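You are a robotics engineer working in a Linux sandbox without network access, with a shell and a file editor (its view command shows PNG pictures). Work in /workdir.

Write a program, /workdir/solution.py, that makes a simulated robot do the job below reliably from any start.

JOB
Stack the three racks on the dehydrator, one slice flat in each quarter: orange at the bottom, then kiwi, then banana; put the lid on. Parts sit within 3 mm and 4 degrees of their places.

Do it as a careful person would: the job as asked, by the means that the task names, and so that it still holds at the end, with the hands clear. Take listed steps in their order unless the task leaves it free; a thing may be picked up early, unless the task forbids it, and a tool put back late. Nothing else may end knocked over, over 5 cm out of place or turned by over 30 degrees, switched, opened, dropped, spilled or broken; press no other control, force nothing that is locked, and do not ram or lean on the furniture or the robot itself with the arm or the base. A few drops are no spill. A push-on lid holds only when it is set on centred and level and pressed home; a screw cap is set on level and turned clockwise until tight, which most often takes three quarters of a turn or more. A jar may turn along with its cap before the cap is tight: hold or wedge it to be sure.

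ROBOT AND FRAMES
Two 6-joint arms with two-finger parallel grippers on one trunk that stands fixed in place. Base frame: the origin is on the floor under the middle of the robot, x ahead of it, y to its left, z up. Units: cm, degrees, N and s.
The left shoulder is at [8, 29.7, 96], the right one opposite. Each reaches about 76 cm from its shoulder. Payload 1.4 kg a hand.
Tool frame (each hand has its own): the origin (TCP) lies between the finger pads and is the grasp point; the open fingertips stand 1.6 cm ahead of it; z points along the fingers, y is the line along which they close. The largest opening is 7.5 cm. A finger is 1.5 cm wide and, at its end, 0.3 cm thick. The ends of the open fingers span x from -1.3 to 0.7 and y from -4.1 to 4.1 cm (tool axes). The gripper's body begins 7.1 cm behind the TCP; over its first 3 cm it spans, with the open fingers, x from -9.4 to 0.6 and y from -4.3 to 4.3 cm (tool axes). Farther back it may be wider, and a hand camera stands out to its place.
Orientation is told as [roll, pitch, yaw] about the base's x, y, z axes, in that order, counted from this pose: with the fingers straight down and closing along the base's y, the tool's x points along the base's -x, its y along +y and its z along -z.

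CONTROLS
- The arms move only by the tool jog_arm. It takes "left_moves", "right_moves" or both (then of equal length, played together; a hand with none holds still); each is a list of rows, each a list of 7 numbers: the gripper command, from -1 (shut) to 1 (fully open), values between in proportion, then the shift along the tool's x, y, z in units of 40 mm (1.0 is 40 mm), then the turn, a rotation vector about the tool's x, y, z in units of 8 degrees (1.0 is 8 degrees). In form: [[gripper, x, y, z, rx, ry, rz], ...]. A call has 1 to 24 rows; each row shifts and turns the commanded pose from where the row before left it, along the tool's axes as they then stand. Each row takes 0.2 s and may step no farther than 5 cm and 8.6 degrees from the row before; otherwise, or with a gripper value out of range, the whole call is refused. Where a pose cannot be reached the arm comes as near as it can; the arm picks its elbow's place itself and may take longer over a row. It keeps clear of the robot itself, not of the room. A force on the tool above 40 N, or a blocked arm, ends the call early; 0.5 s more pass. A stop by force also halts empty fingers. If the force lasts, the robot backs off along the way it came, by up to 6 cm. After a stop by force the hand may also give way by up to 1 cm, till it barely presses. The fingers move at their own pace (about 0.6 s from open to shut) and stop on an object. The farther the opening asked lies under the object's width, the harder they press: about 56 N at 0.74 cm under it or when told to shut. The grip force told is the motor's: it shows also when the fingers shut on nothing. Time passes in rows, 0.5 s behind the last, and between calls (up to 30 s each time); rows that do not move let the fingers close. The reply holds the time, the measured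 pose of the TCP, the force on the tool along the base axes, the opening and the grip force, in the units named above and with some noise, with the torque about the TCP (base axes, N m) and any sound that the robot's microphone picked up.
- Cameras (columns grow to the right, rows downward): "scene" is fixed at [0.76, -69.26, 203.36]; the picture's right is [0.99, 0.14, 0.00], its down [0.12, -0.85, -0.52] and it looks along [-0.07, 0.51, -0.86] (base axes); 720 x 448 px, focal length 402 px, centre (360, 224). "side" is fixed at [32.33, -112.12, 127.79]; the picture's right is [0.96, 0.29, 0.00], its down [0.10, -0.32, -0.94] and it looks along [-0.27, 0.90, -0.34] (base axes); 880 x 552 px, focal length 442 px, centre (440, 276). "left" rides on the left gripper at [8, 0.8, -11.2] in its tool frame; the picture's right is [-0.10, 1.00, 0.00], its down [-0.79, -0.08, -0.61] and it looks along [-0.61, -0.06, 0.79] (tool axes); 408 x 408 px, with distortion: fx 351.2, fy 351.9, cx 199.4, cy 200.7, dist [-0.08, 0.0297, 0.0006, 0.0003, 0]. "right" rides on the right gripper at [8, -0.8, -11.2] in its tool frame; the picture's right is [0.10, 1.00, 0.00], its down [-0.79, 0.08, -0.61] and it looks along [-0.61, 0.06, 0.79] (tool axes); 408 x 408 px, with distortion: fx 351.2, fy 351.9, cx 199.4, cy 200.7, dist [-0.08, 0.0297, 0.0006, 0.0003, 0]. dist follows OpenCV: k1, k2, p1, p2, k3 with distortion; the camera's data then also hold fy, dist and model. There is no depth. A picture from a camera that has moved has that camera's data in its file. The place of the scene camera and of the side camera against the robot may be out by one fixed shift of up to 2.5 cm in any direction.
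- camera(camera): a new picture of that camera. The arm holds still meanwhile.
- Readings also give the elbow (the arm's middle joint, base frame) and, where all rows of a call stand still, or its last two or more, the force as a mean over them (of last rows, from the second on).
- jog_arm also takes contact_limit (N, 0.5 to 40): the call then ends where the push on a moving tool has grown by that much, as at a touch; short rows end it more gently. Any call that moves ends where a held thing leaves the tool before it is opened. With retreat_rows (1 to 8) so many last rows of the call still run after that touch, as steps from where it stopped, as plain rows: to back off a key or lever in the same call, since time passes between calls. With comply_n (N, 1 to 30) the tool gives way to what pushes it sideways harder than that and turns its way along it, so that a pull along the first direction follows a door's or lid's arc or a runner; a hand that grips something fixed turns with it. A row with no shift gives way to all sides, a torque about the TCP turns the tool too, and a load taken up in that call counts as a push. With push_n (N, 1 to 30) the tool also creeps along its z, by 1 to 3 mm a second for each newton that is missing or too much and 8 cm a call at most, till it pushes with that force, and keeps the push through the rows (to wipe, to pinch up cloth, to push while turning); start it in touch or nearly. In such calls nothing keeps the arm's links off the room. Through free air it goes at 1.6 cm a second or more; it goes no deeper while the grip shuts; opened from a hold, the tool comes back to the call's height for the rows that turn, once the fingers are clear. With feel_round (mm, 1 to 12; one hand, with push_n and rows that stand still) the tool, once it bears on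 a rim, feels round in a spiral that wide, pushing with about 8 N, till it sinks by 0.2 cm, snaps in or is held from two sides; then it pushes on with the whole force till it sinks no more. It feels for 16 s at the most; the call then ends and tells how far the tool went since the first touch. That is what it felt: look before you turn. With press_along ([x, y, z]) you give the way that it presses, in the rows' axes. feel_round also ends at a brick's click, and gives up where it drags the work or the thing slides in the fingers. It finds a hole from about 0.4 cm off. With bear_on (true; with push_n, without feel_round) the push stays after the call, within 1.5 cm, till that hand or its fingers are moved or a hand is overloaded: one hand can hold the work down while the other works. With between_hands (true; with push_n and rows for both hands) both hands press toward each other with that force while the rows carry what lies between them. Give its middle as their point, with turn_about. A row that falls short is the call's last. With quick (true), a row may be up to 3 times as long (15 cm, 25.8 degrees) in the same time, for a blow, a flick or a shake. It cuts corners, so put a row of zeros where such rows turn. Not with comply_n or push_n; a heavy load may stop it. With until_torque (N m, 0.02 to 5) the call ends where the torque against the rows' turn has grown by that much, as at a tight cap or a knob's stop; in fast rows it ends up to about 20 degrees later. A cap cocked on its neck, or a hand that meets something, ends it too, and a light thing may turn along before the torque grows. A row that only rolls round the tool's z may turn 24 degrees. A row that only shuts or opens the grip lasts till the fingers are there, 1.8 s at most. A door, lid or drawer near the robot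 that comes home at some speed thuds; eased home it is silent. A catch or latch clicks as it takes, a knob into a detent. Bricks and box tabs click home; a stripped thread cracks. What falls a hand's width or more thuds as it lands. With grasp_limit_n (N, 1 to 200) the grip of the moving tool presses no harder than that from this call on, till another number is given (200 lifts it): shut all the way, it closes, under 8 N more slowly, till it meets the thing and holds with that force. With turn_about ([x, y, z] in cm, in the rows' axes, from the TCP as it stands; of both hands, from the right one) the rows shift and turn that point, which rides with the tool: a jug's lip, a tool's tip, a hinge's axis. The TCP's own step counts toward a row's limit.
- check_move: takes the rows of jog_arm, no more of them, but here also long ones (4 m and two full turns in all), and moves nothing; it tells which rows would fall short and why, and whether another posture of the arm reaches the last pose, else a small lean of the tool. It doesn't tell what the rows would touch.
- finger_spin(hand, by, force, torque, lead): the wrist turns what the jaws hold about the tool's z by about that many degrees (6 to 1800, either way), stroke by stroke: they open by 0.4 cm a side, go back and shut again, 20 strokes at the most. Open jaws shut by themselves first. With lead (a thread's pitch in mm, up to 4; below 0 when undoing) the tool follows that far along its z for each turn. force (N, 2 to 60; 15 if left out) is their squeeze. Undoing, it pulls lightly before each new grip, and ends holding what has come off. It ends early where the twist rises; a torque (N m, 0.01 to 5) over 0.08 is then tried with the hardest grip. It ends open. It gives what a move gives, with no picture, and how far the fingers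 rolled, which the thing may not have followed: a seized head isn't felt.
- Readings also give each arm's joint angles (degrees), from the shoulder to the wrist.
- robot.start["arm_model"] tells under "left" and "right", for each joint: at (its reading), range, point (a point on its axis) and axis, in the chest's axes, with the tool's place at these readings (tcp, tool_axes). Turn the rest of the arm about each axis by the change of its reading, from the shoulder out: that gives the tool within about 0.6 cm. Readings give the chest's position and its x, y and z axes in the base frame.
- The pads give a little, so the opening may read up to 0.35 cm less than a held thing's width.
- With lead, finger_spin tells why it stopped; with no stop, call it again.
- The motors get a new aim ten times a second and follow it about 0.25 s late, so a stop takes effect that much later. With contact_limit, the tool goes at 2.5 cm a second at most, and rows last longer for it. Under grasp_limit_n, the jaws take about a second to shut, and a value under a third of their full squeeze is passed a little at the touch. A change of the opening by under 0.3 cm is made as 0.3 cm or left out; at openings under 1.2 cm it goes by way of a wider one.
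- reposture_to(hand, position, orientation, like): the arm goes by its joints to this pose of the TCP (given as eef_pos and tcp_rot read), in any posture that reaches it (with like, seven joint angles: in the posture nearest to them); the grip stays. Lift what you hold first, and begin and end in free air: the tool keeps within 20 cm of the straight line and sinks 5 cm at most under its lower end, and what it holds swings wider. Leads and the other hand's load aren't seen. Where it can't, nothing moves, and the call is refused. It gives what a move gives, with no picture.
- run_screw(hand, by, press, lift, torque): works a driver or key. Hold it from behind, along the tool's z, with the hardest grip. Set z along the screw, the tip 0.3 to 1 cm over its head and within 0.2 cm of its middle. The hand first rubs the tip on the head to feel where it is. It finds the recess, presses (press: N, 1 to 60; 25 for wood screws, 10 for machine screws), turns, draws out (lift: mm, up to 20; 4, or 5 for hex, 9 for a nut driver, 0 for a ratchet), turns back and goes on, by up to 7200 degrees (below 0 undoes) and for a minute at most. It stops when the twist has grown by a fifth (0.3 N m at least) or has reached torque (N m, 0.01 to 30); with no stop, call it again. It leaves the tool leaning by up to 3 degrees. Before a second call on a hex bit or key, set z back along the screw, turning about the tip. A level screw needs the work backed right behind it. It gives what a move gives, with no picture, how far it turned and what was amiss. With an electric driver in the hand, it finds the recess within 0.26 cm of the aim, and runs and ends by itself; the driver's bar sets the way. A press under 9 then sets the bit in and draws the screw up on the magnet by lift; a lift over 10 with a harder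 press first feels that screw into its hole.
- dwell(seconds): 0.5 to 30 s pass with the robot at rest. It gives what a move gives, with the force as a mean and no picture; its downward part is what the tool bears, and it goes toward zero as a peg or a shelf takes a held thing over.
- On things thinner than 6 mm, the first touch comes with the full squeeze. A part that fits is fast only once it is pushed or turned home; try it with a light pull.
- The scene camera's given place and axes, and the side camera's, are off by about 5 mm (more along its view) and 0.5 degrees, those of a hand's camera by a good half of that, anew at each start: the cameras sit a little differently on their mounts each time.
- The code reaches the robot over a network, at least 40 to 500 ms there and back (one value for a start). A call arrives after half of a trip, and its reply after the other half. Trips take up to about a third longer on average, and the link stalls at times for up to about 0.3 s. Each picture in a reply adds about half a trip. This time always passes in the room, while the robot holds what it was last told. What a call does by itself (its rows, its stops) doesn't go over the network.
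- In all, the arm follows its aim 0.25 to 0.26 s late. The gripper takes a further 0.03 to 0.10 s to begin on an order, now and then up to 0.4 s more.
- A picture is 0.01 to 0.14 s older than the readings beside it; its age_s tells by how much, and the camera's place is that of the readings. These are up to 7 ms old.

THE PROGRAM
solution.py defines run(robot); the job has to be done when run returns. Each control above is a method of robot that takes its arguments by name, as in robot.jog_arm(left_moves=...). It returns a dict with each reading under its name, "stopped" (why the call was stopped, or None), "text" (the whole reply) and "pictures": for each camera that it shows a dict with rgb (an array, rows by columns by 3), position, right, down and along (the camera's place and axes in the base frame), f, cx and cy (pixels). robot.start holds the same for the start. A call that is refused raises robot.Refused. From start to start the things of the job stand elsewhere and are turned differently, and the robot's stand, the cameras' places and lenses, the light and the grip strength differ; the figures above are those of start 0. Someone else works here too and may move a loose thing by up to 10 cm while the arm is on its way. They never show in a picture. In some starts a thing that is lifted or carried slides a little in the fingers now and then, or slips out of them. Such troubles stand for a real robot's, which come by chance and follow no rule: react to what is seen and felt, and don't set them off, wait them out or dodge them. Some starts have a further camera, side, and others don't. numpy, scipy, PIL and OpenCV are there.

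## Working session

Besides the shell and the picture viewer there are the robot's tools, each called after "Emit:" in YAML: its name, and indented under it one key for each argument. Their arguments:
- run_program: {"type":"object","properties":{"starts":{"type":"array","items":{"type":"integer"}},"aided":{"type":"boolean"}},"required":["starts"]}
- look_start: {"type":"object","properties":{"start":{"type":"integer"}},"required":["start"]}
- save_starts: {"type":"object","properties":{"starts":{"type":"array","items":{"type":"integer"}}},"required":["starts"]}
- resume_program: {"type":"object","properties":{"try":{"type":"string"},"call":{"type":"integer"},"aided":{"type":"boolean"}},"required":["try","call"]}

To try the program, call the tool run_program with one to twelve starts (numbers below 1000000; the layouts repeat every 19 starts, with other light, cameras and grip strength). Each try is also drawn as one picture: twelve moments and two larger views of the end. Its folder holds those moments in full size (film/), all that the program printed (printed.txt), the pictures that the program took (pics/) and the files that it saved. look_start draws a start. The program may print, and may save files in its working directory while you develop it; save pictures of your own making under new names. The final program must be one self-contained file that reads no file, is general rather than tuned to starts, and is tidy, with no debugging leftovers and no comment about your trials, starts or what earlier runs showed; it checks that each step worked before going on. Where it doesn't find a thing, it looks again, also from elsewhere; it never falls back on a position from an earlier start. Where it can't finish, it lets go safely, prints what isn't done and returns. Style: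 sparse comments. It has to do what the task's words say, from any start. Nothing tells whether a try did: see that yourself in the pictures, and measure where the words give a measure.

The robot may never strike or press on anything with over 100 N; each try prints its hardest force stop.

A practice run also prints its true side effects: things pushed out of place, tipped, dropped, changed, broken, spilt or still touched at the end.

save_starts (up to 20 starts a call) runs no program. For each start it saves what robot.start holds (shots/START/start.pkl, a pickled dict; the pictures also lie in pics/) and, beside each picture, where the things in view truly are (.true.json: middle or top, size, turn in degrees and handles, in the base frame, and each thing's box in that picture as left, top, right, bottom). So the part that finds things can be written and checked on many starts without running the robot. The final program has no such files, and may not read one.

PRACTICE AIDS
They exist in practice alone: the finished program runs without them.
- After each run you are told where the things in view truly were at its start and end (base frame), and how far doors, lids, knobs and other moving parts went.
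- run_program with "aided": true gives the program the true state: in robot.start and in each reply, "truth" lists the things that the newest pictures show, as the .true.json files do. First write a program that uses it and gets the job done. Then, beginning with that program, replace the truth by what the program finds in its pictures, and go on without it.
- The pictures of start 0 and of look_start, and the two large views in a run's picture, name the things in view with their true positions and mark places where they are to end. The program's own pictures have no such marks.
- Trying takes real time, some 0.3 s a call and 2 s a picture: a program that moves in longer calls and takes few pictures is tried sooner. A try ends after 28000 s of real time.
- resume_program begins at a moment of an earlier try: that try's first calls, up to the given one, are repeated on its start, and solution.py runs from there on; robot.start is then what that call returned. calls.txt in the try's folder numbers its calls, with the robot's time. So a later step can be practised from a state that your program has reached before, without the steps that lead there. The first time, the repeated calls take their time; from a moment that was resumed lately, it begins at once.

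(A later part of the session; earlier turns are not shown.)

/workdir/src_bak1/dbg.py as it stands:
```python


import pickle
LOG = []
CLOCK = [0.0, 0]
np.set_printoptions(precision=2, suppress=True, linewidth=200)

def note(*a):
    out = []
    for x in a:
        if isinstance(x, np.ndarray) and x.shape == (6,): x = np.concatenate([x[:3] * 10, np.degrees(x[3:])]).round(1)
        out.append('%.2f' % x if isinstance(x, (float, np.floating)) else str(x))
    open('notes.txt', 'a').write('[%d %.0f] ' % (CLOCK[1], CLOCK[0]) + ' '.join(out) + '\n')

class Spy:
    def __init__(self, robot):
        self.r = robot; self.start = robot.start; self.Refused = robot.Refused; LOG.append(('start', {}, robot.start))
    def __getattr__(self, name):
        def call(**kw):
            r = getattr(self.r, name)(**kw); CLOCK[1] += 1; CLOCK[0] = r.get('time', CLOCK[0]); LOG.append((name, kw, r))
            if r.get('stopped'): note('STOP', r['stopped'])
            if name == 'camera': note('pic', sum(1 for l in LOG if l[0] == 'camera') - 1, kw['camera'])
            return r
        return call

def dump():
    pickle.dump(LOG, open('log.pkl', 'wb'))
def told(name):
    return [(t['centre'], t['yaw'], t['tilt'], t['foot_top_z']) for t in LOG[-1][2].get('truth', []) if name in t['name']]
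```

```bash
cd /workdir && cat src/parts.py src/find.py
```

```text
# ---------------------------------------------------------------- the parts and how each is measured

HALF = 9.0


def block(half_x, half_y, top, x=0.0, y=0.0, radius=0.0, floor=False):
    """An upright solid with a rounded rectangle for its outline. The fingertips may come close to a floor."""
    return [x, y, half_x, half_y, radius, top, floor]


def fence(half_x, half_y, thickness, top):
    t = thickness / 2
    return [solid for s in (-1, 1) for solid in (block(t, half_y, top, x=s * (half_x - t)),
                                                  block(half_x, t, top, y=s * (half_y - t)))]


def hue(rgb):
    logs = np.log(rgb + 0.01)
    return logs[..., :2] - logs[..., 1:]


def tone(rgb):
    rgb = np.maximum(rgb, 0)
    return np.concatenate([hue(rgb), 0.5 * np.log(rgb[..., 1:2] + 0.01)], axis=-1)


def in_sight(points, eye, walls=None, post=None):
    """Which floor points neither a square wall (half, height) nor a central post (radius, height) hides."""
    flat = points[:, :2]
    run = (eye[:2] - flat) / max(eye[2], 0.1)
    seen = np.ones(len(points), bool)
    if walls:
        seen &= np.abs(flat + run * walls[1]).max(axis=1) < walls[0]
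    if post:
        for height in np.linspace(0, post[1], 9):
            seen &= np.linalg.norm(flat + run * height, axis=1) > post[0]
    return seen


class Base:
    """Its origin is the middle of the dark plate."""

    name, origin, top, period, pattern = "dehydrator", 7.33, 1.17, 90, 8.8
    solids = [block(HALF, HALF, 0, floor=True), *fence(HALF, HALF, 0.4, top)]

    @staticmethod
    def shade(x, y):
        return np.where(np.maximum(abs(x), abs(y)) < 7.5, 0.3, 1.0)

    @staticmethod
    def marks(eye, rings, outline=False):
        rows = [marks(circle(1.4 + 0.762 * k, 0, 12 + 3 * k), circle(1, 0, 12 + 3 * k), LINE, 0.37) for k in range(rings)]
        rows = np.vstack(rows + outline * [square_marks(7.5, 0, 1)])
        return rows[in_sight(rows, eye, walls=(8.55, 1.17))]

    @staticmethod
    def lock(view, local):
        """Moves a pose on to the middle of the rings, and to the distance that their size tells."""
        grid, grain = view.grain(local, np.arange(-80, 81) * 0.1, 4)
        best = -math.inf, local
        for scale in np.geomspace(0.62, 1.6, 25):
            out = np.linalg.norm(grid[28:-28, 28:-28], axis=-1) / scale
            score = correlate(grain, -np.cos(2 * math.pi * (out - 1.4) / 0.762) * (abs(out - 2.16) < 1.14)) / scale ** 2
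            if score.max() > best[0]:
                best = score.max(), pose(local[:3, :3], apply(local, grid.reshape(-1, 3)[score.argmax()]) / scale)
        return best[1]

    @classmethod
    def measure(cls, view, guess):
        fit = Fit(view, cls.lock(view, inv(view.frame) @ guess), 3, 6)
        for count in (2, 3, 4, 6, 8):
            fit.refine(cls.marks(fit.eye, count), 5, limit=0.3)
        edge = np.array([square_marks(half, 0, 1, span=7)[:, :3] for half in (7.3, 7.7)])
        yaws = np.arange(-15, 15.1, 0.5)
        yaw = yaws[view.darkness(np.array([apply(fit.local @ pose(turn(yaw)), edge) for yaw in yaws])).argmax()]
        fit = Fit(view, fit.local @ pose(turn(yaw)), 3, 6)
        for reach in (4, 2, 1.5):
            fit.refine(cls.marks(fit.eye, 8, outline=True), reach, limit=0.3)
        return fit if fit.share > 0.7 and fit.count > 80 else None

    @staticmethod
    def cast(fit):
        """The colour of white in this picture, judged by the slate-grey plate."""
        plate = np.vstack([circle(radius, 0, 30) for radius in np.arange(0.5, 7, 0.15)])
        colour = fit.view.colours(apply(fit.frame, plate)).mean(axis=0) / [0.975, 1, 1.067]
        return (colour / colour[1]).astype(np.float32)


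class Rack:
    """Its origin is the middle of the top of the floor."""

    name, origin, top, period, pattern = "rack", 0.4, 3.6, 90, 6.8
    post, pitch = (1.3, 2.65), 0.7
    width, spare, ease, bite, squeeze, hold = 2.6, 2.9, 0.6, 1.3, 30, 0.6
    quarters = square_grid([-4.38, 4.38])
    lattice = square_grid(np.arange(-10.5, 11) * pitch)
    solids = [block(HALF, HALF, 0, floor=True), *fence(HALF, HALF, 0.4, top), *fence(HALF, HALF, 0.9, 0.6),
              block(HALF, 0.13, 0.4), block(0.13, HALF, 0.4), block(0, 0, post[1], radius=post[0])]

    @staticmethod
    def shade(x, y):
        return np.where((np.hypot(x, y) < 1.5) | (np.minimum(abs(x), abs(y)) < 0.25), 0.6, 1.0)

    @classmethod
    def holes(cls, eye):
        points = cls.lattice
        seen = in_sight(points, eye, walls=(7.8, 0.7), post=(1.6, 3.0))
        run = (eye[:2] - points[:, :2]) / max(eye[2], 0.1)
        for height in (0, 0.25, 0.5):
            seen &= np.abs(points[:, :2] + run * height).min(axis=1) > 0.33
        return points[seen]

    @staticmethod
    def marks(holes):
        return np.vstack([marks(holes, across, LINE, 0.33) for across in np.eye(3)[:2]])

    @classmethod
    def lock(cls, view, local):
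        """Moves a pose on to the lattice of holes where that shows best; its origin then lies in that patch."""
        grid, grain = view.grain(local, np.arange(-56, 57) * cls.pitch / 4, 2)
        best = -1, local
        for yaw in range(-9, 10, 3):
            angles = np.moveaxis(grid @ turn(yaw), -1, 0)[:2] * 2 * math.pi / cls.pitch
            waves = np.array([smooth(grain * np.cos(a), 7) + 1j * smooth(grain * np.sin(a), 7) for a in angles])
            strength = abs(waves).min(axis=0)
            i, j = np.unravel_index(strength.argmax(), strength.shape)
            if strength[i, j] > best[0]:
                crossing = np.angle(waves[:, i, j]) + 2 * math.pi * np.round(angles[:, i, j] / (2 * math.pi))
                best = strength[i, j], local @ pose(turn(yaw)) @ pose(None, [*crossing * cls.pitch / (2 * math.pi), 0])
        return best

    @classmethod
    def centred(cls, view, local, expected):
        """Shifts a pose by whole holes to where the ribs, the hub and the frame show best."""
        shifts = square_grid(np.arange(-11, 12) * cls.pitch)

        def contrast(dark, beside, *bounds):
            return view.darkness(apply(local, shifts[:, None, None] + np.stack([dark, *beside])), *bounds)

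        ribs = fourfold(marks([[k * cls.pitch, 0, 0.2] for k in range(3, 12)], [0.0, 1.0, 0.0]))
        score = contrast(ribs[:, :3], [ribs[:, :3] * [1, 1, 0] + side * cls.pitch * ribs[:, 3:6] for side in (-1, 1)])
        ring = circle(1, 0, 36)
        ring[:, 2] = np.where(ring @ inv(local)[:3, 3] < cls.post[0], cls.post[1], 0)
        score += contrast(ring, [ring * [radius, radius, 1] for radius in (1.45, 1.6, 1.75, 1.9)])
        edge = square_marks(8.1, 0.6, 1, span=7, count=41)
        score += contrast(edge[:, :3] - edge[:, 3:6] / 4, [edge[:, :3] + edge[:, 3:6] / 4]) / 4
        # Shadows can pass for ribs, but not for the crisp edges of the frame and the hub.
        score = 0.4 * score + contrast(ring * [1.22, 1.22, 1], [ring * [1.38, 1.38, 1]], 0, 0.2)
        score += contrast(edge[::2, :3] - 0.08 * edge[::2, 3:6], [edge[::2, :3] + 0.08 * edge[::2, 3:6]], -0.2, 0.2)
        score += 1.5 * (np.linalg.norm((shifts - apply(inv(local), expected))[:, :2], axis=1) < 0.3)
        return score.max(), local @ pose(None, shifts[score.argmax()])

    @classmethod
    def measure(cls, view, guess):
        strength, local = cls.lock(view, inv(view.frame) @ guess)
        if strength < 0.008:
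            return None
        fit = Fit(view, local, 1, 4)
        for radius in (1.8, 2.6, 3.6, 5, 7):
            fit.refine(cls.marks(cls.lattice[np.linalg.norm(cls.lattice, axis=1) < radius]), 5, limit=0.3)
        likeness, local = cls.centred(view, fit.local, apply(inv(view.frame), guess[:3, 3]))
        fit = Fit(view, local, 1, 4)
        for reach in (4, 3, 2):
            fit.refine(cls.marks(cls.holes(fit.eye)), reach, limit=0.3)
        fit.lead = strength, likeness
        return fit if likeness > 7.5 and fit.share > 0.6 and fit.count > 60 else None


class Lid:
    """Its origin is the middle of the top of the plate."""

    name, origin, top, period, pattern = "lid", 1.45, 0.0, 30, 7.5
    post, inner, outer = (1.46, 2.4), 3.18, 6.65
    width, spare, ease, bite, squeeze, hold = 2.92, 2.6, 0.6, 1.5, 30, 0.8
    solids = [block(HALF, HALF, 0, floor=True), block(0, 0, post[1], radius=post[0])]

    @classmethod
    def shade(cls, x, y):
        out = np.hypot(x, y)
        aside = out * np.radians(abs(wrap(np.degrees(np.arctan2(y, x)), 30)))
        return np.select([out < 1.5, (out > cls.inner) & (out < cls.outer) & (aside < 0.16)], [0.7, 0.5], 1.0)

    @classmethod
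    def marks(cls, eye):
        rows = []
        for out in circle(1, 0, 12):
            rows.append(marks(np.outer(np.linspace(cls.inner + 0.4, cls.outer - 0.4, 6), out), np.cross(UP, out), LINE, 0.3))
            rows += [marks(out * cls.inner, -out, EDGE), marks(out * cls.outer, out, EDGE)]
        rows = np.vstack(rows)
        return rows[in_sight(rows, eye, post=(1.9, 2.6))]

    @classmethod
    def measure(cls, view, guess):
        fit = Fit(view, inv(view.frame) @ guess, 1.5, 4)
        for reach in (14, 8, 5, 3, 2):
            fit.refine(cls.marks(fit.eye), reach, limit=0.9, faint=0.08)
        if fit.share < 0.7 or fit.count < 30:
            return None

        def outline(degrees):
            bands = np.array([square_marks(half, 0, 1, span=8, count=33)[:, :3] for half in (8.5, 10.2)])
            spots = view.pixels(apply(fit.local @ pose(turn(degrees)), bands))
            inside, outside = tone(view.sample(view.rgb, spots) / 255)
            steps = (outside - inside)[view.sample(view.free, spots).all(axis=0)]
            return np.linalg.norm(steps.sum(axis=0)) / (len(steps) + 10)

        fit.lead = [outline(d) for d in (0, 30, -30)]
        return fit.turned(max((0, 30, -30), key=outline))


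class Tray:
    """Its origin lies on the table under its middle."""

    name, floor = "tray", 0.5

    def __init__(self, half_x, half_y):
        self.half = np.array([half_x, half_y])
        self.solids = [block(half_x, half_y, self.floor, floor=True), *fence(half_x, half_y, 0.9, 1.1)]

    @staticmethod
    def colour(rgb):
        red, green = np.moveaxis(hue(rgb), -1, 0)
        return (red < -0.09) & (green < -0.05)


class Fruit:
    """A kind of slice. Its origin is the middle of the upper face."""

    spare = 1.1

    def __init__(self, name, radius, thickness, ease, bite, squeeze, hue, leeway, flesh=None):
        self.name, self.radius, self.origin, self.flesh = name, radius, thickness, flesh
        self.width, self.ease, self.bite, self.squeeze, self.hold = 2 * radius, ease, bite, squeeze, 0.5 - thickness
        self.hue, self.leeway = np.array(hue), np.array(leeway)
        self.solids = [block(0, 0, 0, radius=radius)]

    def marks(self, eye, gap):
        """The edge of the flesh inside the peel, or else the outline of the whole slice."""
        out = circle(1, 0, 48)
        rim = out * [1, gap / self.width, 1]
        if self.flesh:
            return marks(self.flesh[0] * rim, -out)
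        return marks(self.radius * rim - np.outer(out @ eye > self.radius, (self.origin - 0.1) * UP), -out, BORDER)

    def measure(self, view, guess, gap=None):
        """With a gap, the slice is held: squashed along its y, and free to swing about it."""
        tinted = copy.copy(view)
        if self.flesh:
            tinted.rgb = np.maximum(view.rgb @ np.float32(self.flesh[1]), 0)[..., None].repeat(3, axis=2)
        else:
            tinted.rgb = 100 + tone(smooth(view.rgb, 0.7) / 255 + 0.06) * np.float32([100, 100, 30])
        fit = Fit(tinted, inv(view.frame) @ guess, [1, 1, 0.4], [0.5, 4 if gap else 0.5, 0.5])
        for reach, limit in ((14, 0.7), (8, 0.4), (5, 0.25), (4, 0.2)):
            fit.refine(self.marks(fit.eye, gap or self.width), reach, limit=limit, faint=0.03, uneven=0.03 * self.radius)
        return fit if fit.share > 0.65 and fit.count >= 16 else None


ORANGE = Fruit("orange", 2.75, 1.1, 0.42, 0.45, 1.5, (0.27, 0.55), (0.18, 0.25), flesh=(2.585, (0, 1, 0)))
KIWI = Fruit("kiwi", 2.3, 1.1, 0.32, 0.6, 1.0, (-0.22, 0.85), (0.15, 0.42), flesh=(2.18, (-0.6, 1.6, -0.8)))
BANANA = Fruit("banana", 1.65, 1.3, 0.33, 0.47, 1.0, (0.03, 0.18), (0.12, 0.2))
FRUITS = (ORANGE, KIWI, BANANA)


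# ---------------------------------------------------------------- searching a picture

CELL = 0.25


def detail(gray, known):
    """Log brightness without the finest grain and the slow shading."""
    logs = np.log(gray + 0.03) * known
    fine, broad = (smooth(logs, cm / CELL) / (smooth(known, cm / CELL) + 1e-3) for cm in (0.28, 1.5))
    return ((fine - broad) * known).astype(np.float32)


class Overhead:
    """A picture redrawn from above, on the level square round a point."""

    def __init__(self, view, centre, half):
        count = 2 * round(half / CELL)
        self.corner = np.asarray(centre, float) - np.array([1, 1, 0]) * (count - 1) * CELL / 2
        steps = (np.arange(2 * count) - 0.5) * CELL / 2
        points = self.corner + np.stack(np.broadcast_arrays(steps[:, None], steps, 0.0), axis=-1)
        pixels = view.pixels(apply(inv(view.frame), points))
        rays = view.frame[:3, 3] - points
        shown = view.sample(view.free, pixels) * (rays[..., 2] > 0.2 * np.linalg.norm(rays, axis=-1))

        def halve(image):
            return cv2.resize(image.astype(np.float32), (count, count), interpolation=cv2.INTER_AREA)

        self.rgb = halve(view.sample(view.rgb, pixels)) / 255
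        self.known = (halve(shown) > 0.9).astype(np.float32)

    def peaks(self, score, least, apart):
        tops = (score > least) & (score == ndimage.maximum_filter(score, 2 * round(apart / CELL) + 1))
        cells = sorted(map(tuple, np.argwhere(tops)), key=lambda cell: -score[cell])
        return [(cell, self.corner + np.array([*cell, 0]) * CELL) for cell in cells]


@functools.lru_cache(maxsize=None)
def templates(kind):
    steps = np.arange(-48, 49) * CELL
    fine = (steps[:, None] + np.array([-1, 0, 1]) * CELL / 3).ravel()
    grid = np.stack(np.broadcast_arrays(fine[:, None], fine, 0.0), axis=-1)
    yaws, shapes, areas = np.arange(0, kind.period, kind.period / 18 if kind.period > 30 else 2.5), [], []
    for yaw in yaws:
        x, y, _ = np.moveaxis(grid @ turn(yaw), -1, 0)
        gray, area = (cv2.resize(image.astype(np.float32), (97, 97), interpolation=cv2.INTER_AREA)
                      for image in (kind.shade(x, y), np.maximum(abs(x), abs(y)) < kind.pattern))
        shapes.append(detail(gray, area))
        areas.append(area)
    return yaws, shapes, np.mean(areas, axis=0), np.mean(np.square(shapes), axis=0)


def spot(kind, view, centre, half, least=0.3):
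    """Rough poses of the parts of one kind within `half` of a point at their height, the likeliest first."""
    above = Overhead(view, centre, half + HALF)
    yaws, shapes, area, power = templates(kind)
    image = detail(above.rgb.mean(axis=2), above.known)
    matches = np.array([correlate(image, shape) for shape in shapes])
    shown = correlate(above.known, power) / power.sum()
    energy = correlate(image ** 2 + 4e-4 * above.known, area)
    score = matches.max(axis=0) / np.sqrt(np.maximum(energy * power.sum(), 1e-3)) * (shown > 0.4)
    return [(score[cell], pose(turn(yaws[matches[:, cell[0], cell[1]].argmax()]), point))
            for cell, point in above.peaks(score, least, 6) if np.abs(point - centre).max() <= half]


def spot_slices(fruit, view, centre, half):
    """Rough middles of discs of a fruit's size and colour that stand out all round, the likeliest first."""
    above = Overhead(view, centre, half + 4)
    steps = np.arange(-16, 17) * CELL
    out, bearing = np.hypot(steps[:, None], steps), np.degrees(np.arctan2(steps, steps[:, None]))

    def mean(mask):
        share = correlate(above.known, mask / mask.sum())
        return correlate(above.rgb * above.known[..., None], mask / mask.sum()) / (share[..., None] + 1e-4), share

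    inside, shown = mean(out < 0.9 * fruit.radius)
    face, steps_out = tone(inside), []
    for sector in range(0, 360, 45):
        wedge = abs(wrap(bearing - sector)) < 22.5
        (near, _), (far, share) = (mean(wedge & (abs(out - fruit.radius - by) < 0.3)) for by in (-0.5, 0.4))
        step = np.linalg.norm(tone(far) - face, axis=-1) - np.linalg.norm(tone(near) - face, axis=-1)
        steps_out.append(np.where(share > 0.5, 0.5 * np.tanh(2 * step), 0.02))
    off = np.linalg.norm((face[..., :2] - fruit.hue) / fruit.leeway, axis=-1)
    score = np.sort(steps_out, axis=0)[1:6].mean(axis=0) * np.clip(1.5 - off, 0, 1) * (shown > 0.7)
    return [(score[cell], pose(None, point)) for cell, point in above.peaks(score, 0.08, fruit.radius)
            if np.abs(point - centre).max() <= half]
```

```bash
cd /workdir && cat src/room.py src/plan.py src/dbg.py
```

```text
# ---------------------------------------------------------------- keeping clear of things

PAD = np.array([0.1, 0.0, 1.25])
FINGER_SECTIONS = np.array([[1.6, -0.42, 0.3], [-0.95, -2.2, 0.74], [-4.1, -4.8, 2.1], [-6.15, -9.4, 2.4]])
HAND = np.array([[8.7, 0, -12.1, 1.9], *[[x, 0, -12.1, 0.8] for x in (0, 1.5, 3, 4.5, 6)],
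                 *[[x, y, -7.7, 1.6] for x in (-1, -4.4, -7.8) for y in np.linspace(-3.8, 3.8, 5)],
                 *[[-4.4, 0, z, 3.8] for z in (-11, -14)], [-4.4, 0, -16.6, 5.0]])


def fingers(gap):
    depths = np.array([1.6, 1.2, 0.8, 0.3, -0.3, -0.95, -1.6, -2.2, -2.8, -3.4, -4.1, -4.8, -5.5, -6.15])
    back, thick = (np.interp(-depths, -FINGER_SECTIONS[:, 0], FINGER_SECTIONS[:, k]) for k in (1, 2))
    return np.vstack([np.column_stack([x + 0 * depths, side * (gap / 2 + y + 0 * depths), depths])
                      for x in (0.65, back) for y in (0, thick) for side in (-1, 1)])


def grasp_pose(point, yaw, lean):
    """The pads round an upright line, with the lowest corner of the fingers level with a point on it."""
    tool = tool_pose((0, 0, 0), yaw, lean)
    lowest = apply(tool, FINGER_BACK[:2])[:, 2].min()
    return shifted(tool, point - np.array([*apply(tool, PAD)[:2], lowest]))


def backed(tool, by):
    return tool @ pose(None, [0, 0, -by])


def shell(kind):
    """Points on the underside of a part, in its own axes."""
    if isinstance(kind, Fruit):
        return circle(kind.radius, -kind.origin, 12)
    return square_grid(np.linspace(-HALF, HALF, 9), -kind.origin)


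class Room:
    """The table, all that stands on it and the plate that bears the arms, as upright solids."""

    STAND = [0, 0, 89, 1, 0, 15.3, 45, 0, False]

    def __init__(self, places, table):
        self.table = table
        rows = [[*apply(place.frame, [x, y, top]), *place.frame[:2, 0], half_x, half_y, radius, floor]
                for place in places for x, y, half_x, half_y, radius, top, floor in place.kind.solids]
        self.solids = np.array([[0, 0, table, 1, 0, 500, 500, 0, True], self.STAND, *rows], float)

    def distances(self, points):
        x, y, top, cos, sin, half_x, half_y, radius, _ = self.solids.T
        dx, dy = points[:, :1] - x, points[:, 1:2] - y
        u, v = abs(dx * cos + dy * sin) - half_x, abs(dy * cos - dx * sin) - half_y
        aside = np.hypot(np.maximum(u, 0), np.maximum(v, 0)) + np.minimum(np.maximum(u, v), 0) - radius
        above = points[:, 2:] - top
        return np.hypot(np.maximum(aside, 0), np.maximum(above, 0)) + np.minimum(np.maximum(aside, above), 0)

    def hides(self, eye, point, margin=0.3):
        """Whether something tall stands between a camera and a point."""
        distances = self.distances(np.linspace(point + 0.5 * UP, eye, 40))
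        return bool((distances[:, self.solids[:, 2] > point[2] + 1.5] < margin).any())

    def clearance(self, arm, tool, gap=None, load=None):
        """The least distance from a hand, its forearm and its load to anything."""
        near = np.vstack([fingers(arm.gap if gap is None else gap), arm.load if load is None else load])
        links = arm.kin.frames(arm.kin.inverse(tool)[0])
        forearm = np.linspace(apply(links[2], arm.kin.points[3]), apply(links[2], arm.kin.points[2]), 6)
        balls = np.vstack([apply(tool, HAND[:, :3]), forearm])
        radii = np.concatenate([HAND[:, 3], np.full(6, 5.0)])
        return min((self.distances(apply(tool, near)) + self.solids[:, -1]).min(),
                   (self.distances(balls).min(axis=1) - radii).min())

    def route(self, arm, goal):
        """Poses that lead up, round the shoulder and down to a goal, no higher than need be."""
        start, foot = arm.tool, arm.kin.foot * [1, 1, 0]
        floor = [min(2.0, self.clearance(arm, end) - 0.2) for end in (start, goal)]
        reach = min(0.3, arm.margin(start) - 0.2, arm.margin(goal) - 0.2)

        def drawn_in(tool):
            for _ in range(25):
                if arm.margin(tool) >= reach:
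                    break
                tool = shifted(tool, turn(heading(tool[:3, 3] - foot)) @ [-0.7, 0, 0])
            return tool

        def line(a, b):
            count = math.ceil(distance(a, b)[0] / 2)
            return [between(a, b, (k + 1) / count) for k in range(count)]

        def arc(a, b):
            swivels = [heading(end[:3, 3] - foot) for end in (a, b)]
            a, b = (pose(turn(-swivel)) @ shifted(end, -foot) for end, swivel in zip((a, b), swivels))
            sweep = wrap(swivels[1] - swivels[0])
            far, angle = distance(a, b)
            count = math.ceil(max(math.hypot(far, math.radians(sweep) * max(a[0, 3], b[0, 3])) / 2.8, (angle + abs(sweep)) / 6.5, 1))
            return [drawn_in(pose(turn(swivels[0] + sweep * share), foot) @ between(a, b, share))
                    for share in np.arange(1, count + 1) / count]

        for height in self.table + np.arange(0, 40, 2.0):
            if 0 < height - self.table and height <= min(start[2, 3], goal[2, 3]):
                continue
            tops = [drawn_in(shifted(end, UP * max(height - end[2, 3], 0))) for end in (start, goal)]
            legs = line(start, tops[0]), arc(*tops), line(tops[1], goal)
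            needs = floor[0], 2.0, floor[1]
            if all(self.clearance(arm, tool) >= min(need, max(floor) + 1.5) and arm.margin(tool) >= reach - 0.3
                   for leg, need in zip(legs, needs) for tool in leg):
                return [tool for leg in legs for tool in leg]
        raise Trouble(f"the {arm.hand} arm has no free way")

    def viewpoints(self, arm, point, away, turned=0.0, slant=0.0):
        """Free poses from which the hand's camera has a point that far off, the steepest first."""
        ray = arm.mount[:3, :3] @ rot([math.radians(10), 0, 0]) @ UP
        radial, found = heading(point - arm.kin.foot), []
        for lean, yaw, roll in itertools.product(range(-15, 60, 5), (0, -15, 15, -30, 30), (0, -90, 90)):
            tool = tool_pose((0, 0, 0), radial + turned + yaw, lean) @ pose(turn(roll))
            flat = math.degrees(math.acos(-tool[2, :3] @ ray))
            cost = abs(flat - 28 - slant) + 3 * max(flat - 55, 0) + 0.4 * abs(yaw) + 0.3 * abs(roll)
            found += [(cost + 60 * abs(stretch - 1), shifted(tool, point - apply(tool, arm.mount[:3, 3] + stretch * away * ray)))
                      for stretch in (1.0, 0.85, 1.2, 1.45)]
        for _, tool in sorted(found, key=lambda entry: entry[0]):
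            if arm.margin(tool) > 1 and self.clearance(arm, tool) > 2.5:
                yield tool


# ---------------------------------------------------------------- choosing how to hold a part

LEANS = np.arange(0, 58, 4)
YAWS = np.arange(0, 360, 10)
RELEASE, CLAW = 0.6, 1.3
NO_LOAD = np.zeros((0, 3))

Move = collections.namedtuple("Move", "merit arm part target yaw lean")
Pull = collections.namedtuple("Pull", "merit arm part start end")


def grasp_on(kind, frame, yaw, lean):
    return frame @ grasp_pose(kind.hold * UP, yaw, lean)


def merit(room, arm, tool, gap, rise):
    """How well a hand can work at a pose and rise from it; minus infinity where it cannot."""
    aside = abs(wrap(heading(tool[:3, 1]) - 90 - heading(tool[:3, 3] - arm.kin.foot)))
    if aside > 75 or arm.kin.margin(tool) < -3:
        return -math.inf
    margin = min(arm.margin(tool), arm.margin(shifted(tool, rise * UP)))
    clear = room.clearance(arm, tool, gap, NO_LOAD) if margin > 0.3 else 0
    return 0.25 * min(margin, 4) + 3 * min(clear, 1.0) - aside / 100 if clear > 0.2 else -math.inf


def best(moves):
    return max((move for move in moves if move), key=lambda move: move.merit, default=None)


class Target:
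    """Where a part is to go, told from the thing that will bear it."""

    def __init__(self, kind, support, local, exact=True):
        self.kind, self.support, self.local, self.exact = kind, support, local, exact
        self.hover = Rack.top + 1.2 if isinstance(kind, Fruit) else 2.4
        self.opening = kind.width + (RELEASE if isinstance(kind, Fruit) else kind.spare)

    @property
    def frame(self):
        return self.support.frame @ self.local

    @property
    def centre(self):
        return self.frame[:3, 3]

    def place(self):
        return Place(self.kind, self.frame, self.support.height + self.local[2, 3])


class Planner:
    """Rates the ways to take parts to targets while nothing moves."""

    def __init__(self, table):
        self.table = table
        self.merits = functools.lru_cache(maxsize=None)(self.merits)

    def merits(self, arm, where, without):
        kind, room = where.kind, self.table.room(without)
        gap, rise = (where.opening, where.hover) if isinstance(where, Target) else (kind.width + kind.spare, 1.5)
        tools = [grasp_on(kind, where.frame, yaw, lean) for lean in LEANS for yaw in YAWS]
        return np.reshape([merit(room, arm, tool, gap, rise) - self.qualms(tool) for tool in tools], (len(LEANS), -1))

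    def qualms(self, tool):
        """What speaks against a grasp like one that has failed."""
        return sum(2 * max(1 - np.dot(distance(tool, failed), (1 / 4, 1 / 50)), 0) for failed in self.table.mishaps)

    def is_free(self, target, part):
        points = apply(target.frame, shell(part.kind) + UP * (0.3 if isinstance(part.kind, Fruit) else 1.0))
        return self.table.room(part).distances(points).min() > 0.2

    def move(self, part, target):
        """The best grasp, by either hand, that serves both to pick a part up and to put it down."""
        round_part, moves = isinstance(part.kind, Fruit), []
        fold = 1 if round_part else len(YAWS) // 4
        cost = abs(LEANS - 12) / 30 + (np.where(LEANS > 42, math.inf, np.maximum(LEANS - 28, 0) / 10) if target.exact else 0)
        for arm in self.table.arms if self.is_free(target, part) else ():
            picks = self.merits(arm, part, part if round_part else None)
            if np.isfinite(picks).any():
                puts = self.merits(arm, target, part if apart(part.centre, target.centre) < 25 - 15 * round_part else None)
                puts = np.tile(puts.reshape(len(LEANS), -1, fold).max(axis=1), len(YAWS) // fold)
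                total = picks + puts - cost[:, None]
                row, column = np.unravel_index(total.argmax(), total.shape)
                moves.append(Move(total[row, column], arm, part, target, YAWS[column], LEANS[row]))
        return best(move for move in moves if np.isfinite(move.merit))

    def relay(self, part, stops, targets):
        """The first leg of the best way to any of the targets by way of a stop."""
        moves = []
        for stop in stops:
            first = self.move(part, stop)
            rested = stop.place()
            second = first and best(self.move(rested, target) for target in targets)
            if second:
                moves.append(first._replace(merit=min(first.merit + 2, second.merit)))
        return best(moves)

    @staticmethod
    def hooks(arm, part, way):
        """Where fingertips can draw a part along: worth, point, lean and the idle travel."""
        if part.kind is not Lid:
            wall = 8.6 / np.abs(way @ part.frame[:3, :2]).max()
            leans, depths = ((28, 36, 44, 50, 55), (1.2, 2.0)) if part.kind is Rack else ((4, 12, 20, 28, 36), (0.85,))
            for lean, inside, depth in itertools.product(leans, (1.4, 2, 2.6, 3.2, 3.8), depths):
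                idle = inside - (depth - 0.3) * math.tan(math.radians(lean))
                yield depth - lean / 30 - idle, part.centre + (wall - inside) * way + (part.kind.top - depth) * UP, lean, idle
        else:
            # Past some 44 degrees of lean the pads no longer touch the lid, only the smooth fingers do.
            for lean, inside in itertools.product((28, 33, 37, 40, 43, 47, 51), (0.8, 1.3, 2)):
                points = apply(part.frame, square_marks(HALF - inside, 0, 1, span=7, count=7)[:, :3])
                yield inside - (lean / 38) ** 6, min(points, key=lambda point: apart(point, arm.kin.foot)), lean, 0.8

    def pull(self, part, wanted):
        """The best way to draw a part closer by about that shift, the lid by its top, the others by their near wall."""
        arm, pulls = self.table.nearer_arm(part.centre), []
        room, others = self.table.room(), self.table.room(part)
        toward, lengths = heading(wanted), np.arange(0.5, np.linalg.norm(wanted) + 0.1, 0.5)
        for aside in range(-40, 41, 10):
            way = turn(toward + aside)[:, 0]
            underside = apply(part.frame, shell(part.kind)) + 0.9 * UP
            length = np.cumprod([others.distances(underside + length * way).min() > 0.3 for length in lengths]).sum() / 2
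            for worth, point, lean, idle in self.hooks(arm, part, way) if length >= 1 else ():
                yaw, gain = heading(point - arm.kin.foot), length * math.cos(math.radians(aside))
                start = grasp_pose(point, yaw, lean)
                end = grasp_pose(point + (length + idle) * way, yaw, max(lean - 1.5 * gain, 28) if part.kind is Lid else lean)
                worth += gain / 2 + min(merit(room, arm, start, CLAW, 2), merit(others, arm, end, CLAW, 0))
                pulls.append(Pull(worth, arm, part, start, end))
        return best(pull for pull in pulls if np.isfinite(pull.merit))


import pickle, traceback
LOG, MEAS, THINGS = [], [], []
CLOCK = [0.0, 0, 0]
np.set_printoptions(precision=2, suppress=True, linewidth=200)

def note(*a):
    out = []
    for x in a:
        if isinstance(x, np.ndarray) and x.shape == (6,): x = np.concatenate([x[:3] * 10, np.degrees(x[3:])]).round(1)
        out.append('%.2f' % x if isinstance(x, (float, np.floating)) else str(x))
    open('notes.txt', 'a').write('[%d %.0f p%d] ' % (CLOCK[1], CLOCK[0], CLOCK[2] - 1) + ' '.join(out) + '\n')

class Spy:
    def __init__(self, robot):
        self.r = robot; self.start = robot.start; self.Refused = robot.Refused; LOG.append(('start', {}, robot.start))
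    def __getattr__(self, name):
        def call(**kw):
            r = getattr(self.r, name)(**kw); CLOCK[1] += 1; CLOCK[0] = r.get('time', CLOCK[0]); kept = r
            if name == 'camera':
                p = r['pictures'][kw['camera']]; cv2.imwrite('p%d.png' % CLOCK[2], np.asarray(p['rgb'])[..., ::-1])
                kept = {**r, 'pictures': {kw['camera']: {**p, 'rgb': 'p%d.png' % CLOCK[2]}}}
            LOG.append((name, kw, kept))
            if r.get('stopped') and 'as much as was asked' not in r['stopped']: note('STOP', r['stopped'])
            sound = [l for l in r.get('text', '').split('\n') if 'sound' in l or 'hear' in l or 'microphone' in l]
            if sound: note('SOUND', *sound)
            if name == 'camera': CLOCK[2] += 1
            return r
        return call

def dump():
    pickle.dump(LOG, open('log.pkl', 'wb')); pickle.dump(MEAS, open('meas.pkl', 'wb'))

def truth_near(frame, kind):
    name = 'base' if kind is Base else 'lid' if kind is Lid else kind.name
    ts = [t for t in LOG[-1][2].get('truth', []) if name in t['name']]
    return min(ts, key=lambda t: np.linalg.norm(np.array(t['centre']) - frame[:3, 3]), default=None)

def told_near(frame, kind):
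    t = truth_near(frame, kind)
    return t and 'T%s %d t%d' % (t['centre'], t['yaw'] % 90, t['tilt'])

def check(frame, kind):
    t = truth_near(frame, kind)
    return t and 'err%s t%d' % (((frame[:3, 3] - [*t['centre'][:2], (t['foot_top_z'][0] + t['foot_top_z'][1] - t['size'][2]) / 2 + kind.origin]) * 10).round(), t['tilt'])

def true_offset(frame, kind):
    t, r = truth_near(frame, kind), truth_near(frame, Rack)
    return t and r and ((turn(-r['yaw']) @ (np.array(t['centre']) - r['centre']))[:2], t['tilt'], round(t['foot_top_z'][0] - r['foot_top_z'][0], 1))

def spy_measure(owner, kind_of):
    inner = owner.__dict__['measure']; inner = getattr(inner, '__func__', inner)
    def measure(self, view, guess, *a, **k):
        fit = inner(self, view, guess, *a, **k)
        MEAS.append(dict(kind=self.name, pic=CLOCK[2] - 1, frame=view.frame, guess=guess, free=np.packbits(view.free), cast=getattr(view, 'arm').cast, kw=k, sig=float(view.gray[:9, :9].sum()),
                         fit=fit and (fit.frame, fit.share, fit.count, getattr(fit, 'lead', None))))
        return fit
    owner.measure = measure if owner is Fruit else classmethod(measure)
for _k in (Rack, Lid, Fruit): spy_measure(_k, None)

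import io
NAMES = dict(Base=Base, Rack=Rack, Lid=Lid, Tray=Tray, Place=Place, Arm=Arm, Calibration=Calibration, Kinematics=Kinematics, Job=Job, ORANGE=ORANGE, KIWI=KIWI, BANANA=BANANA)
class Saver(pickle.Pickler):
    def persistent_id(self, o):
        if isinstance(o, Spy): return 'robot'
        return next((k for k, v in NAMES.items() if v is o), None)
class Loader(pickle.Unpickler):
    def persistent_load(self, k): return NAMES[k]
def checkpoint(job):
    shots, job.shots = job.shots, {a: [] for a in job.arms}
    Saver(open('ck%d.pkl' % CLOCK[1], 'wb')).dump(job); job.shots = shots; note('ck')
_persist = Job.persist
def persist(self, step, *a, **k):
    def both(): checkpoint(self); return step()
    return _persist(self, both, *a, **k)
Job.persist = persist
RESUME, EXP = None, None

def run(robot):
    robot = NAMES['robot'] = Spy(robot)
    try:
        job = Loader(open(RESUME, 'rb')).load() if RESUME else Job(robot)
        try:
            if EXP: EXP(job)
            elif RESUME:
                CLOCK[1] = int(RESUME.split('ck')[-1][:-4]); job.tolerance = 0.18
                for level, fruit in enumerate(FRUITS, 1):
                    if len(job.stack) == level: job.persist(lambda: job.add(Rack), 10)
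                    if len(job.stack) == level + 1: job.persist(lambda: job.fill(fruit), 20)
                job.persist(lambda: job.add(Lid), 10)
            else: job.do()
            note('DONE')
        except Trouble as t:
            note('GAVE UP', t); print('gave up', t)
        for arm in job.arms: job.park(arm)
    except Exception:
        note(traceback.format_exc()); print(traceback.format_exc()[-300:])
    finally:
        dump()
```

```bash
cd /workdir && cat src/see.py src/models.py; sed -n 1,158p src/kin.py
```

```text
# ---------------------------------------------------------------- pictures

EDGE, LINE, BORDER = 0, 1, 2


def smooth(image, spread):
    return cv2.GaussianBlur(image.astype(np.float32), (0, 0), spread, borderType=cv2.BORDER_CONSTANT)


def correlate(image, kernel):
    return cv2.filter2D(image, -1, kernel.astype(np.float32), borderType=cv2.BORDER_CONSTANT)


class View:
    """A picture with its lens, the camera's pose in the room and the pixels that show the room."""

    def __init__(self, picture, frame, cast=1):
        self.rgb = np.asarray(picture["rgb"], np.float32) / cast
        self.gray = self.rgb.mean(axis=2)
        self.focal = np.array([picture["f"], picture.get("fy", picture["f"])], float)
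        self.centre = np.array([picture["cx"], picture["cy"]], float)
        self.dist = np.array(picture.get("dist", np.zeros(5)), float)
        self.frame = frame
        self.free = np.zeros(self.gray.shape, np.uint8)
        self.free[2:-2, 2:-2] = 1

    def pixels(self, points):
        """Pixels of points given in the camera's axes."""
        flat = np.clip(points[..., :2] / np.maximum(points[..., 2:], 0.1), -3, 3)
        x, y = flat[..., 0], flat[..., 1]
        k1, k2, p1, p2, k3 = self.dist
        r2 = x * x + y * y
        gain = 1 + r2 * (k1 + r2 * (k2 + r2 * k3))
        bent = np.stack([x * gain + 2 * p1 * x * y + p2 * (r2 + 2 * x * x),
                         y * gain + p1 * (r2 + 2 * y * y) + 2 * p2 * x * y], axis=-1)
        return bent * self.focal + self.centre

    def sample(self, image, pixels):
        grid = pixels.reshape(len(pixels), -1, 2).astype(np.float32)
        mode = cv2.INTER_NEAREST if image.dtype == np.uint8 else cv2.INTER_LINEAR
        out = cv2.remap(image, grid[..., 0], grid[..., 1], mode)
        return out.reshape(pixels.shape[:-1] + image.shape[2:])

    def shows(self, points):
        return bool(self.sample(self.free, self.pixels(apply(inv(self.frame), points))[None]).all())

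    def colours(self, points):
        """The colours of those points of the room that are in view."""
        spots = self.pixels(apply(inv(self.frame), points))[None]
        return self.sample(self.rgb, spots)[self.sample(self.free, spots) > 0]

    def darkness(self, points, least=-0.3, most=0.3):
        """For each trial, how much darker its first set of points is than the sets beside it."""
        spots = self.pixels(points)
        shown, gray = self.sample(self.free, spots).all(axis=1), self.sample(self.gray, spots)
        return (np.clip((gray[:, 1:].mean(axis=1) - gray[:, 0]) / (gray.mean(axis=1) + 10), least, most) * shown).sum(axis=1)

    def grain(self, local, steps, spread):
        """A grid on a part's face, and the fine changes of brightness over it."""
        grid = np.stack(np.broadcast_arrays(steps[:, None], steps, 0.0), axis=-1)
        spots = self.pixels(apply(local, grid))
        logs, shown = np.log(self.sample(self.gray, spots) + 10), self.sample(self.free, spots)
        return grid, np.clip(logs - smooth(logs * shown, spread) / (smooth(shown, spread) + 1e-3), -0.3, 0.3) * shown

    def hide(self, points, margin=3):
        """Masks the convex hull of points given in the camera's axes."""
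        hull = cv2.convexHull(np.round(self.pixels(points)).astype(np.int32))
        self.free = self.free.copy()
        cv2.fillConvexPoly(self.free, hull, 0)
        cv2.polylines(self.free, [hull], True, 0, 2 * margin + 1)

    def hide_slice(self, fruit, frame):
        rims = [circle(fruit.radius + 0.15, z) for z in (0, -fruit.origin)]
        self.hide(apply(inv(self.frame) @ frame, np.vstack(rims)))


def marks(points, across, kind=EDGE, width=0.0, along=None):
    """Rows of point, direction across (to the brighter side), direction along, kind and width."""
    points = np.atleast_2d(points)
    across = np.broadcast_to(across, points.shape)
    along = np.cross(UP, across) if along is None else np.broadcast_to(along, points.shape)
    return np.column_stack([points, across, along, np.full(len(points), kind), np.full(len(points), width)])


def fourfold(rows):
    spins = [turn(90 * k).T for k in range(4)]
    return np.vstack([np.column_stack([rows[:, :3] @ s, rows[:, 3:6] @ s, rows[:, 6:9] @ s, rows[:, 9:]])
                      for s in spins])


def square_marks(half, z, outward, kind=EDGE, span=None, count=14):
    span = half - 0.5 if span is None else span
    points = [[half, y, z] for y in np.linspace(-span, span, count)]
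    return fourfold(marks(points, [outward, 0.0, 0.0], kind))


def square_grid(steps, z=0.0):
    return np.array([[x, y, z] for x in steps for y in steps])


def circle(radius, z, count=24):
    angles = np.arange(count) * 2 * math.pi / count
    return np.column_stack([radius * np.cos(angles), radius * np.sin(angles), np.full(count, z)])


def trace(view, local, rows, reach, limit=None):
    """Searches across each mark. Gives the normals, the pixels found, their contrast and what was in view."""
    points = rows[:, :3]
    here = view.pixels(apply(local, points))
    along = view.pixels(apply(local, points + 0.1 * rows[:, 6:9])) - here
    along /= np.linalg.norm(along, axis=1, keepdims=True) + 1e-9
    normal = along[:, ::-1] * [1, -1]
    scale = 10 * np.sum(normal * (view.pixels(apply(local, points + 0.1 * rows[:, 3:6])) - here), axis=1)
    normal *= np.where(scale < 0, -1, 1)[:, None]
    scale = np.abs(scale)
    kind = rows[:, 9]
    gap = np.where(kind == LINE, np.maximum(rows[:, 10] * scale, 1.8), 1.25)
    steps = np.arange(-reach - 0.5, reach + 0.6, 0.5)
    offsets = steps[None, :, None] + gap[:, None, None] * np.array([-0.8, -0.35, 0, 0.35, 0.8])
    spots = here[:, None, None] + offsets[..., None] * normal[:, None, None]
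    shown = view.sample(view.free, spots).all(axis=2)
    taps = sum(view.sample(view.rgb, spots + t * along[:, None, None]) for t in (-0.8, 0, 0.8)) / 3
    before, middle, after = taps[:, :, 0], taps[:, :, 1:-1].mean(axis=2), taps[:, :, -1]
    step = (after - before).mean(axis=2)
    dip = (after + before - 2 * middle).mean(axis=2) / 2
    change = np.sqrt(((after - before) ** 2).mean(axis=2))
    level = (after + before).mean(axis=(1, 2)) / 2 + 15
    answer = np.choose(kind.astype(int)[:, None], [step, dip, change]) / level[:, None]
    peaks = np.zeros_like(shown)
    peaks[:, 1:-1] = (answer[:, 1:-1] >= answer[:, :-2]) & (answer[:, 1:-1] > answer[:, 2:])
    if limit is not None:
        peaks &= np.abs(steps) <= np.maximum(limit * scale, 1)[:, None]
    merit = np.where(peaks & shown, answer * np.exp(-0.4 * (steps / reach) ** 2), 0)
    best = np.clip(merit.argmax(axis=1), 1, len(steps) - 2)
    left, top, right = (answer[np.arange(len(rows)), best + k] for k in (-1, 0, 1))
    offset = steps[best] + 0.25 * np.clip((right - left) / np.maximum(2 * top - left - right, 1e-6), -1, 1)
    contrast = np.where(merit.max(axis=1) > 0, top, 0)
    visible = shown[:, len(steps) // 2] & ((kind != LINE) | (rows[:, 10] * scale > 0.9))
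    return normal, here + offset[:, None] * normal, contrast * visible, visible


def nudge(frame, twist):
    return frame @ pose(rot(twist[3:]), twist[:3])


def twist_between(a, b):
    step = inv(a) @ b
    return np.concatenate([step[:3, 3], rotvec(step[:3, :3])])


class Fit:
    """The pose of a thing in a camera's axes, refined on the marks of its model."""

    def __init__(self, view, local, slack_cm=2.0, slack_deg=4.0):
        self.view, self.local, self.guess = view, local, local
        self.prior = np.diag(np.concatenate([np.full(3, slack_cm), np.radians(slack_deg) * np.ones(3)]) ** -2.0)
        self.info = np.zeros((6, 6))
        self.share, self.count = 0.0, 0

    @property
    def eye(self):
        return inv(self.local)[:3, 3]

    @property
    def frame(self):
        return self.view.frame @ self.local

    def turned(self, degrees):
        """The same fit, told for the part turned about its upright."""
        spin = np.kron(np.eye(2), turn(degrees))
        self.local, self.info = self.local @ pose(turn(degrees)), spin.T @ self.info @ spin
        return self

    def turned_toward(self, yaw, period):
        spin = yaw - heading(self.frame[:3, 0])
        return self.turned(spin - wrap(spin, period))

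    def refine(self, rows, reach, limit=None, faint=0.06, uneven=0.0):
        """Searches `reach` pixels and `limit` cm round each mark; the part may differ from its model by `uneven` cm."""
        if not len(rows):
            self.share, self.count = 0.0, 0
            return self
        normal, found, contrast, visible = trace(self.view, self.local, rows, reach, limit)
        keep = contrast > faint
        points, normal, found = rows[keep, :3], normal[keep], found[keep]
        trust = np.minimum(contrast[keep] / (2.5 * faint), 1.0)

        def misfit(local):
            return np.sum(normal * (self.view.pixels(apply(local, points)) - found), axis=1)

        uneven *= self.view.focal[0] / self.local[2, 3]
        for spread in np.geomspace(max(reach / 2, 0.6, uneven), max(reach / 6, 0.5, uneven), 5):
            error = misfit(self.local)
            slope = np.column_stack([(misfit(nudge(self.local, d)) - error) / 1e-4 for d in np.eye(6) * 1e-4])
            weight = trust / (1 + (error / spread) ** 2) ** 2
            weight *= min(1.0, 60 / max(weight.sum(), 1)) / spread ** 2
            self.info = slope.T @ (slope * weight[:, None])
            pull = slope.T @ (weight * error) + self.prior @ twist_between(self.guess, self.local)
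            self.local = nudge(self.local, -np.linalg.solve(self.info + self.prior, pull))
        self.count = int(np.sum(np.abs(misfit(self.local)) < math.hypot(0.9, uneven)))
        self.share = self.count / max(int(visible.sum()), 1)
        return self


# ---------------------------------------------------------------- the hand as its camera sees it

FINGER_BACK = np.array([[0.65, 0, 1.6], [-0.42, 0, 1.6], [-3.8, 0, -3.26]])
FINGER_FRONT = np.array([[0.65, 0.3, 1.6], [0.65, 0.74, -0.95], [0.65, 2.1, -4.1]])


def finger(points, gap, side):
    return (np.asarray(points, float) + [0, gap / 2, 0]) * [1, side, 1]


def finger_marks(gap):
    rows = []
    for side in (-1, 1):
        for outline, outward in ((FINGER_BACK, -side), (FINGER_FRONT, side)):
            corners = finger(outline, gap, side)
            for a, b in zip(corners, corners[1:]):
                rows.append(marks(np.linspace(a, b, 10)[1:-1], [0.0, outward, 0.0], EDGE, along=b - a))
        rows.append(marks(finger([[0.65, y, 1.6] for y in (0.1, 0.15, 0.2)], gap, side), UP, EDGE, along=[0, 1, 0]))
    return np.vstack(rows)


def hide_hand(view, mount, gap, margin=3):
    to_camera = inv(mount)
    for side in (-1, 1):
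        tip = [*FINGER_BACK, *FINGER_FRONT[:2]]
        root = [FINGER_BACK[2], [-6, 0, -6.3], *FINGER_FRONT[1:], [0.65, 3.1, -6.3]]
        for part in (tip, root):
            view.hide(apply(to_camera, finger(part, gap, side)), margin)
    view.hide(apply(to_camera, [[0.65, y, z] for y in (-8, 0, 8) for z in (-6.0, -9.0)]), margin)


def find_mount(pictures, mount, gap):
    """The camera's true place on the hand, from the outline of the fingers."""
    brightest = np.max([picture["rgb"] for picture in pictures], axis=0)
    view = View({**pictures[0], "rgb": brightest}, mount)
    view.rgb = np.minimum(view.rgb, 1.1 * np.percentile(view.gray[:140], 50))
    fit = Fit(view, inv(mount), 0.6, 0.3)
    for reach in (32, 20, 10, 5, 2.5):
        fit.refine(finger_marks(gap), reach)
    return inv(fit.local), fit.share
import collections
import copy
import functools
import itertools
import math

import cv2
import numpy as np
from scipy import ndimage, optimize
from scipy.spatial.transform import Rotation

UP = np.array([0.0, 0.0, 1.0])
FINGERS_DOWN = np.diag([-1.0, 1.0, -1.0])


# ---------------------------------------------------------------- geometry

def rot(vector):
    return cv2.Rodrigues(np.asarray(vector, float).reshape(3, 1))[0]


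def rotvec(matrix):
    return Rotation.from_matrix(matrix).as_rotvec()


def turn(degrees):
    return rot(UP * math.radians(degrees))


def pose(rotation=None, position=(0, 0, 0)):
    out = np.eye(4)
    if rotation is not None:
        out[:3, :3] = rotation
    out[:3, 3] = position
    return out


def inv(frame):
    return pose(frame[:3, :3].T, -frame[:3, :3].T @ frame[:3, 3])


def apply(frame, points):
    return np.asarray(points, float) @ frame[:3, :3].T + frame[:3, 3]


def shifted(frame, by):
    return pose(frame[:3, :3], frame[:3, 3] + np.asarray(by, float))


def wrap(angle, period=360.0):
    return (angle + period / 2) % period - period / 2


def heading(vector):
    return math.degrees(math.atan2(vector[1], vector[0]))


def apart(a, b):
    return math.hypot(a[0] - b[0], a[1] - b[1])


def tilt(frame):
    return math.degrees(math.acos(min(frame[2, 2], 1.0)))


def levelled(frame):
    return pose(turn(heading(frame[:3, 0])), frame[:3, 3])


def on_ray(eye, point, height):
    """Where the ray from an eye through a point has that height."""
    return eye + (point - eye) * (height - eye[2]) / (point[2] - eye[2])


def tool_pose(position, yaw, lean):
    """Fingers leaning from straight down toward the heading `yaw`, closing level."""
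    return pose(turn(yaw) @ rot([0, -math.radians(lean), 0]) @ FINGERS_DOWN, position)


def between(a, b, share):
    spin = rotvec(a[:3, :3].T @ b[:3, :3])
    return pose(a[:3, :3] @ rot(spin * share), a[:3, 3] + share * (b[:3, 3] - a[:3, 3]))


def distance(a, b):
    """Centimetres and degrees between two poses."""
    angle = np.linalg.norm(rotvec(a[:3, :3].T @ b[:3, :3]))
    return float(np.linalg.norm(a[:3, 3] - b[:3, 3])), math.degrees(angle)


class Kinematics:
    """Closed-form model of one arm: a swivel, three parallel joints and a two-axis wrist."""

    JOINTS = [0, 1, 3, 4, 5, 6]

    def __init__(self, model, chest):
        def column(name):
            return np.array([model[name][j] for j in self.JOINTS], float)

        self.at, self.range = column("at"), column("range")
        self.points = apply(chest, column("point"))
        axes = column("axis") @ chest[:3, :3].T
        self.axes = axes / np.linalg.norm(axes, axis=1, keepdims=True)
        tool = Rotation.from_matrix(np.array(model["tool_axes"]).T).as_matrix()
        self.home = chest @ pose(tool, model["tcp"])
        self.foot = self.points[0]
        self.wrist = apply(inv(self.home), self._wrist_centre())
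        self.shoulder_out = np.linalg.norm((self.points[1] - self.foot)[:2])
        self.upper, self.fore = np.linalg.norm(np.diff(self.points[1:4], axis=0), axis=1)
        self.link = np.linalg.norm(self._wrist_centre() - self.points[3])
        self.signs = np.sign([self.axes[0][2], 1, 1, 1, 1, 1])
        self.zero = self._angles(self.home)[0]
        for j in range(1, 6):
            nudged = self._angles(self.forward(self.at + np.eye(6)[j]))[0]
            self.signs[j] = np.sign(wrap(nudged[j] - self.zero[j]))

    def _wrist_centre(self):
        return self.points[4] + self.axes[4] * ((self.points[5] - self.points[4]) @ self.axes[4])

    def frames(self, joints):
        out, frame = [], np.eye(4)
        for point, axis, angle in zip(self.points, self.axes, np.radians(joints - self.at)):
            spin = rot(axis * angle)
            frame = frame @ pose(spin, point - spin @ point)
            out.append(frame)
        return out

    def forward(self, joints):
        return self.frames(joints)[-1] @ self.home

    def _angles(self, tool):
        centre = apply(tool, self.wrist)
        swivel = heading(centre - self.foot)
        local = turn(-swivel) @ tool[:3, :3]
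        along = local[:, 2]
        side = math.asin(np.clip(along[1], -1, 1))
        pitch = math.atan2(along[0], -along[2])
        radial = np.array([math.cos(pitch), 0, math.sin(pitch)])
        roll = math.atan2(radial @ local[:, 1], -radial @ local[:, 0])
        out = np.linalg.norm((centre - self.foot)[:2]) - self.shoulder_out - self.link * math.sin(pitch)
        up = centre[2] - self.points[1][2] + self.link * math.cos(pitch)
        span = math.hypot(out, up)
        cosine = (span ** 2 - self.upper ** 2 - self.fore ** 2) / (2 * self.upper * self.fore)
        bend = math.acos(np.clip(cosine, -1, 1))
        lift = math.atan2(up, out) + math.atan2(self.fore * math.sin(bend), self.upper + self.fore * math.cos(bend))
        angles = [swivel, *np.degrees([lift, bend, pitch - lift + bend, side, roll])]
        return np.array(angles), self.upper + self.fore - span

    def inverse(self, tool):
        """Joint readings for a pose, and the centimetres of reach left over."""
        angles, slack = self._angles(tool)
        return self.at + self.signs * wrap(angles - self.zero), slack

    def margin(self, tool):
        """How far a pose lies inside the workspace, in centimetres or fifths of degrees."""
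        joints, slack = self.inverse(tool)
        room = np.minimum(joints - self.range[:, 0], self.range[:, 1] - joints).min()
        return min(slack, room / 5)
```

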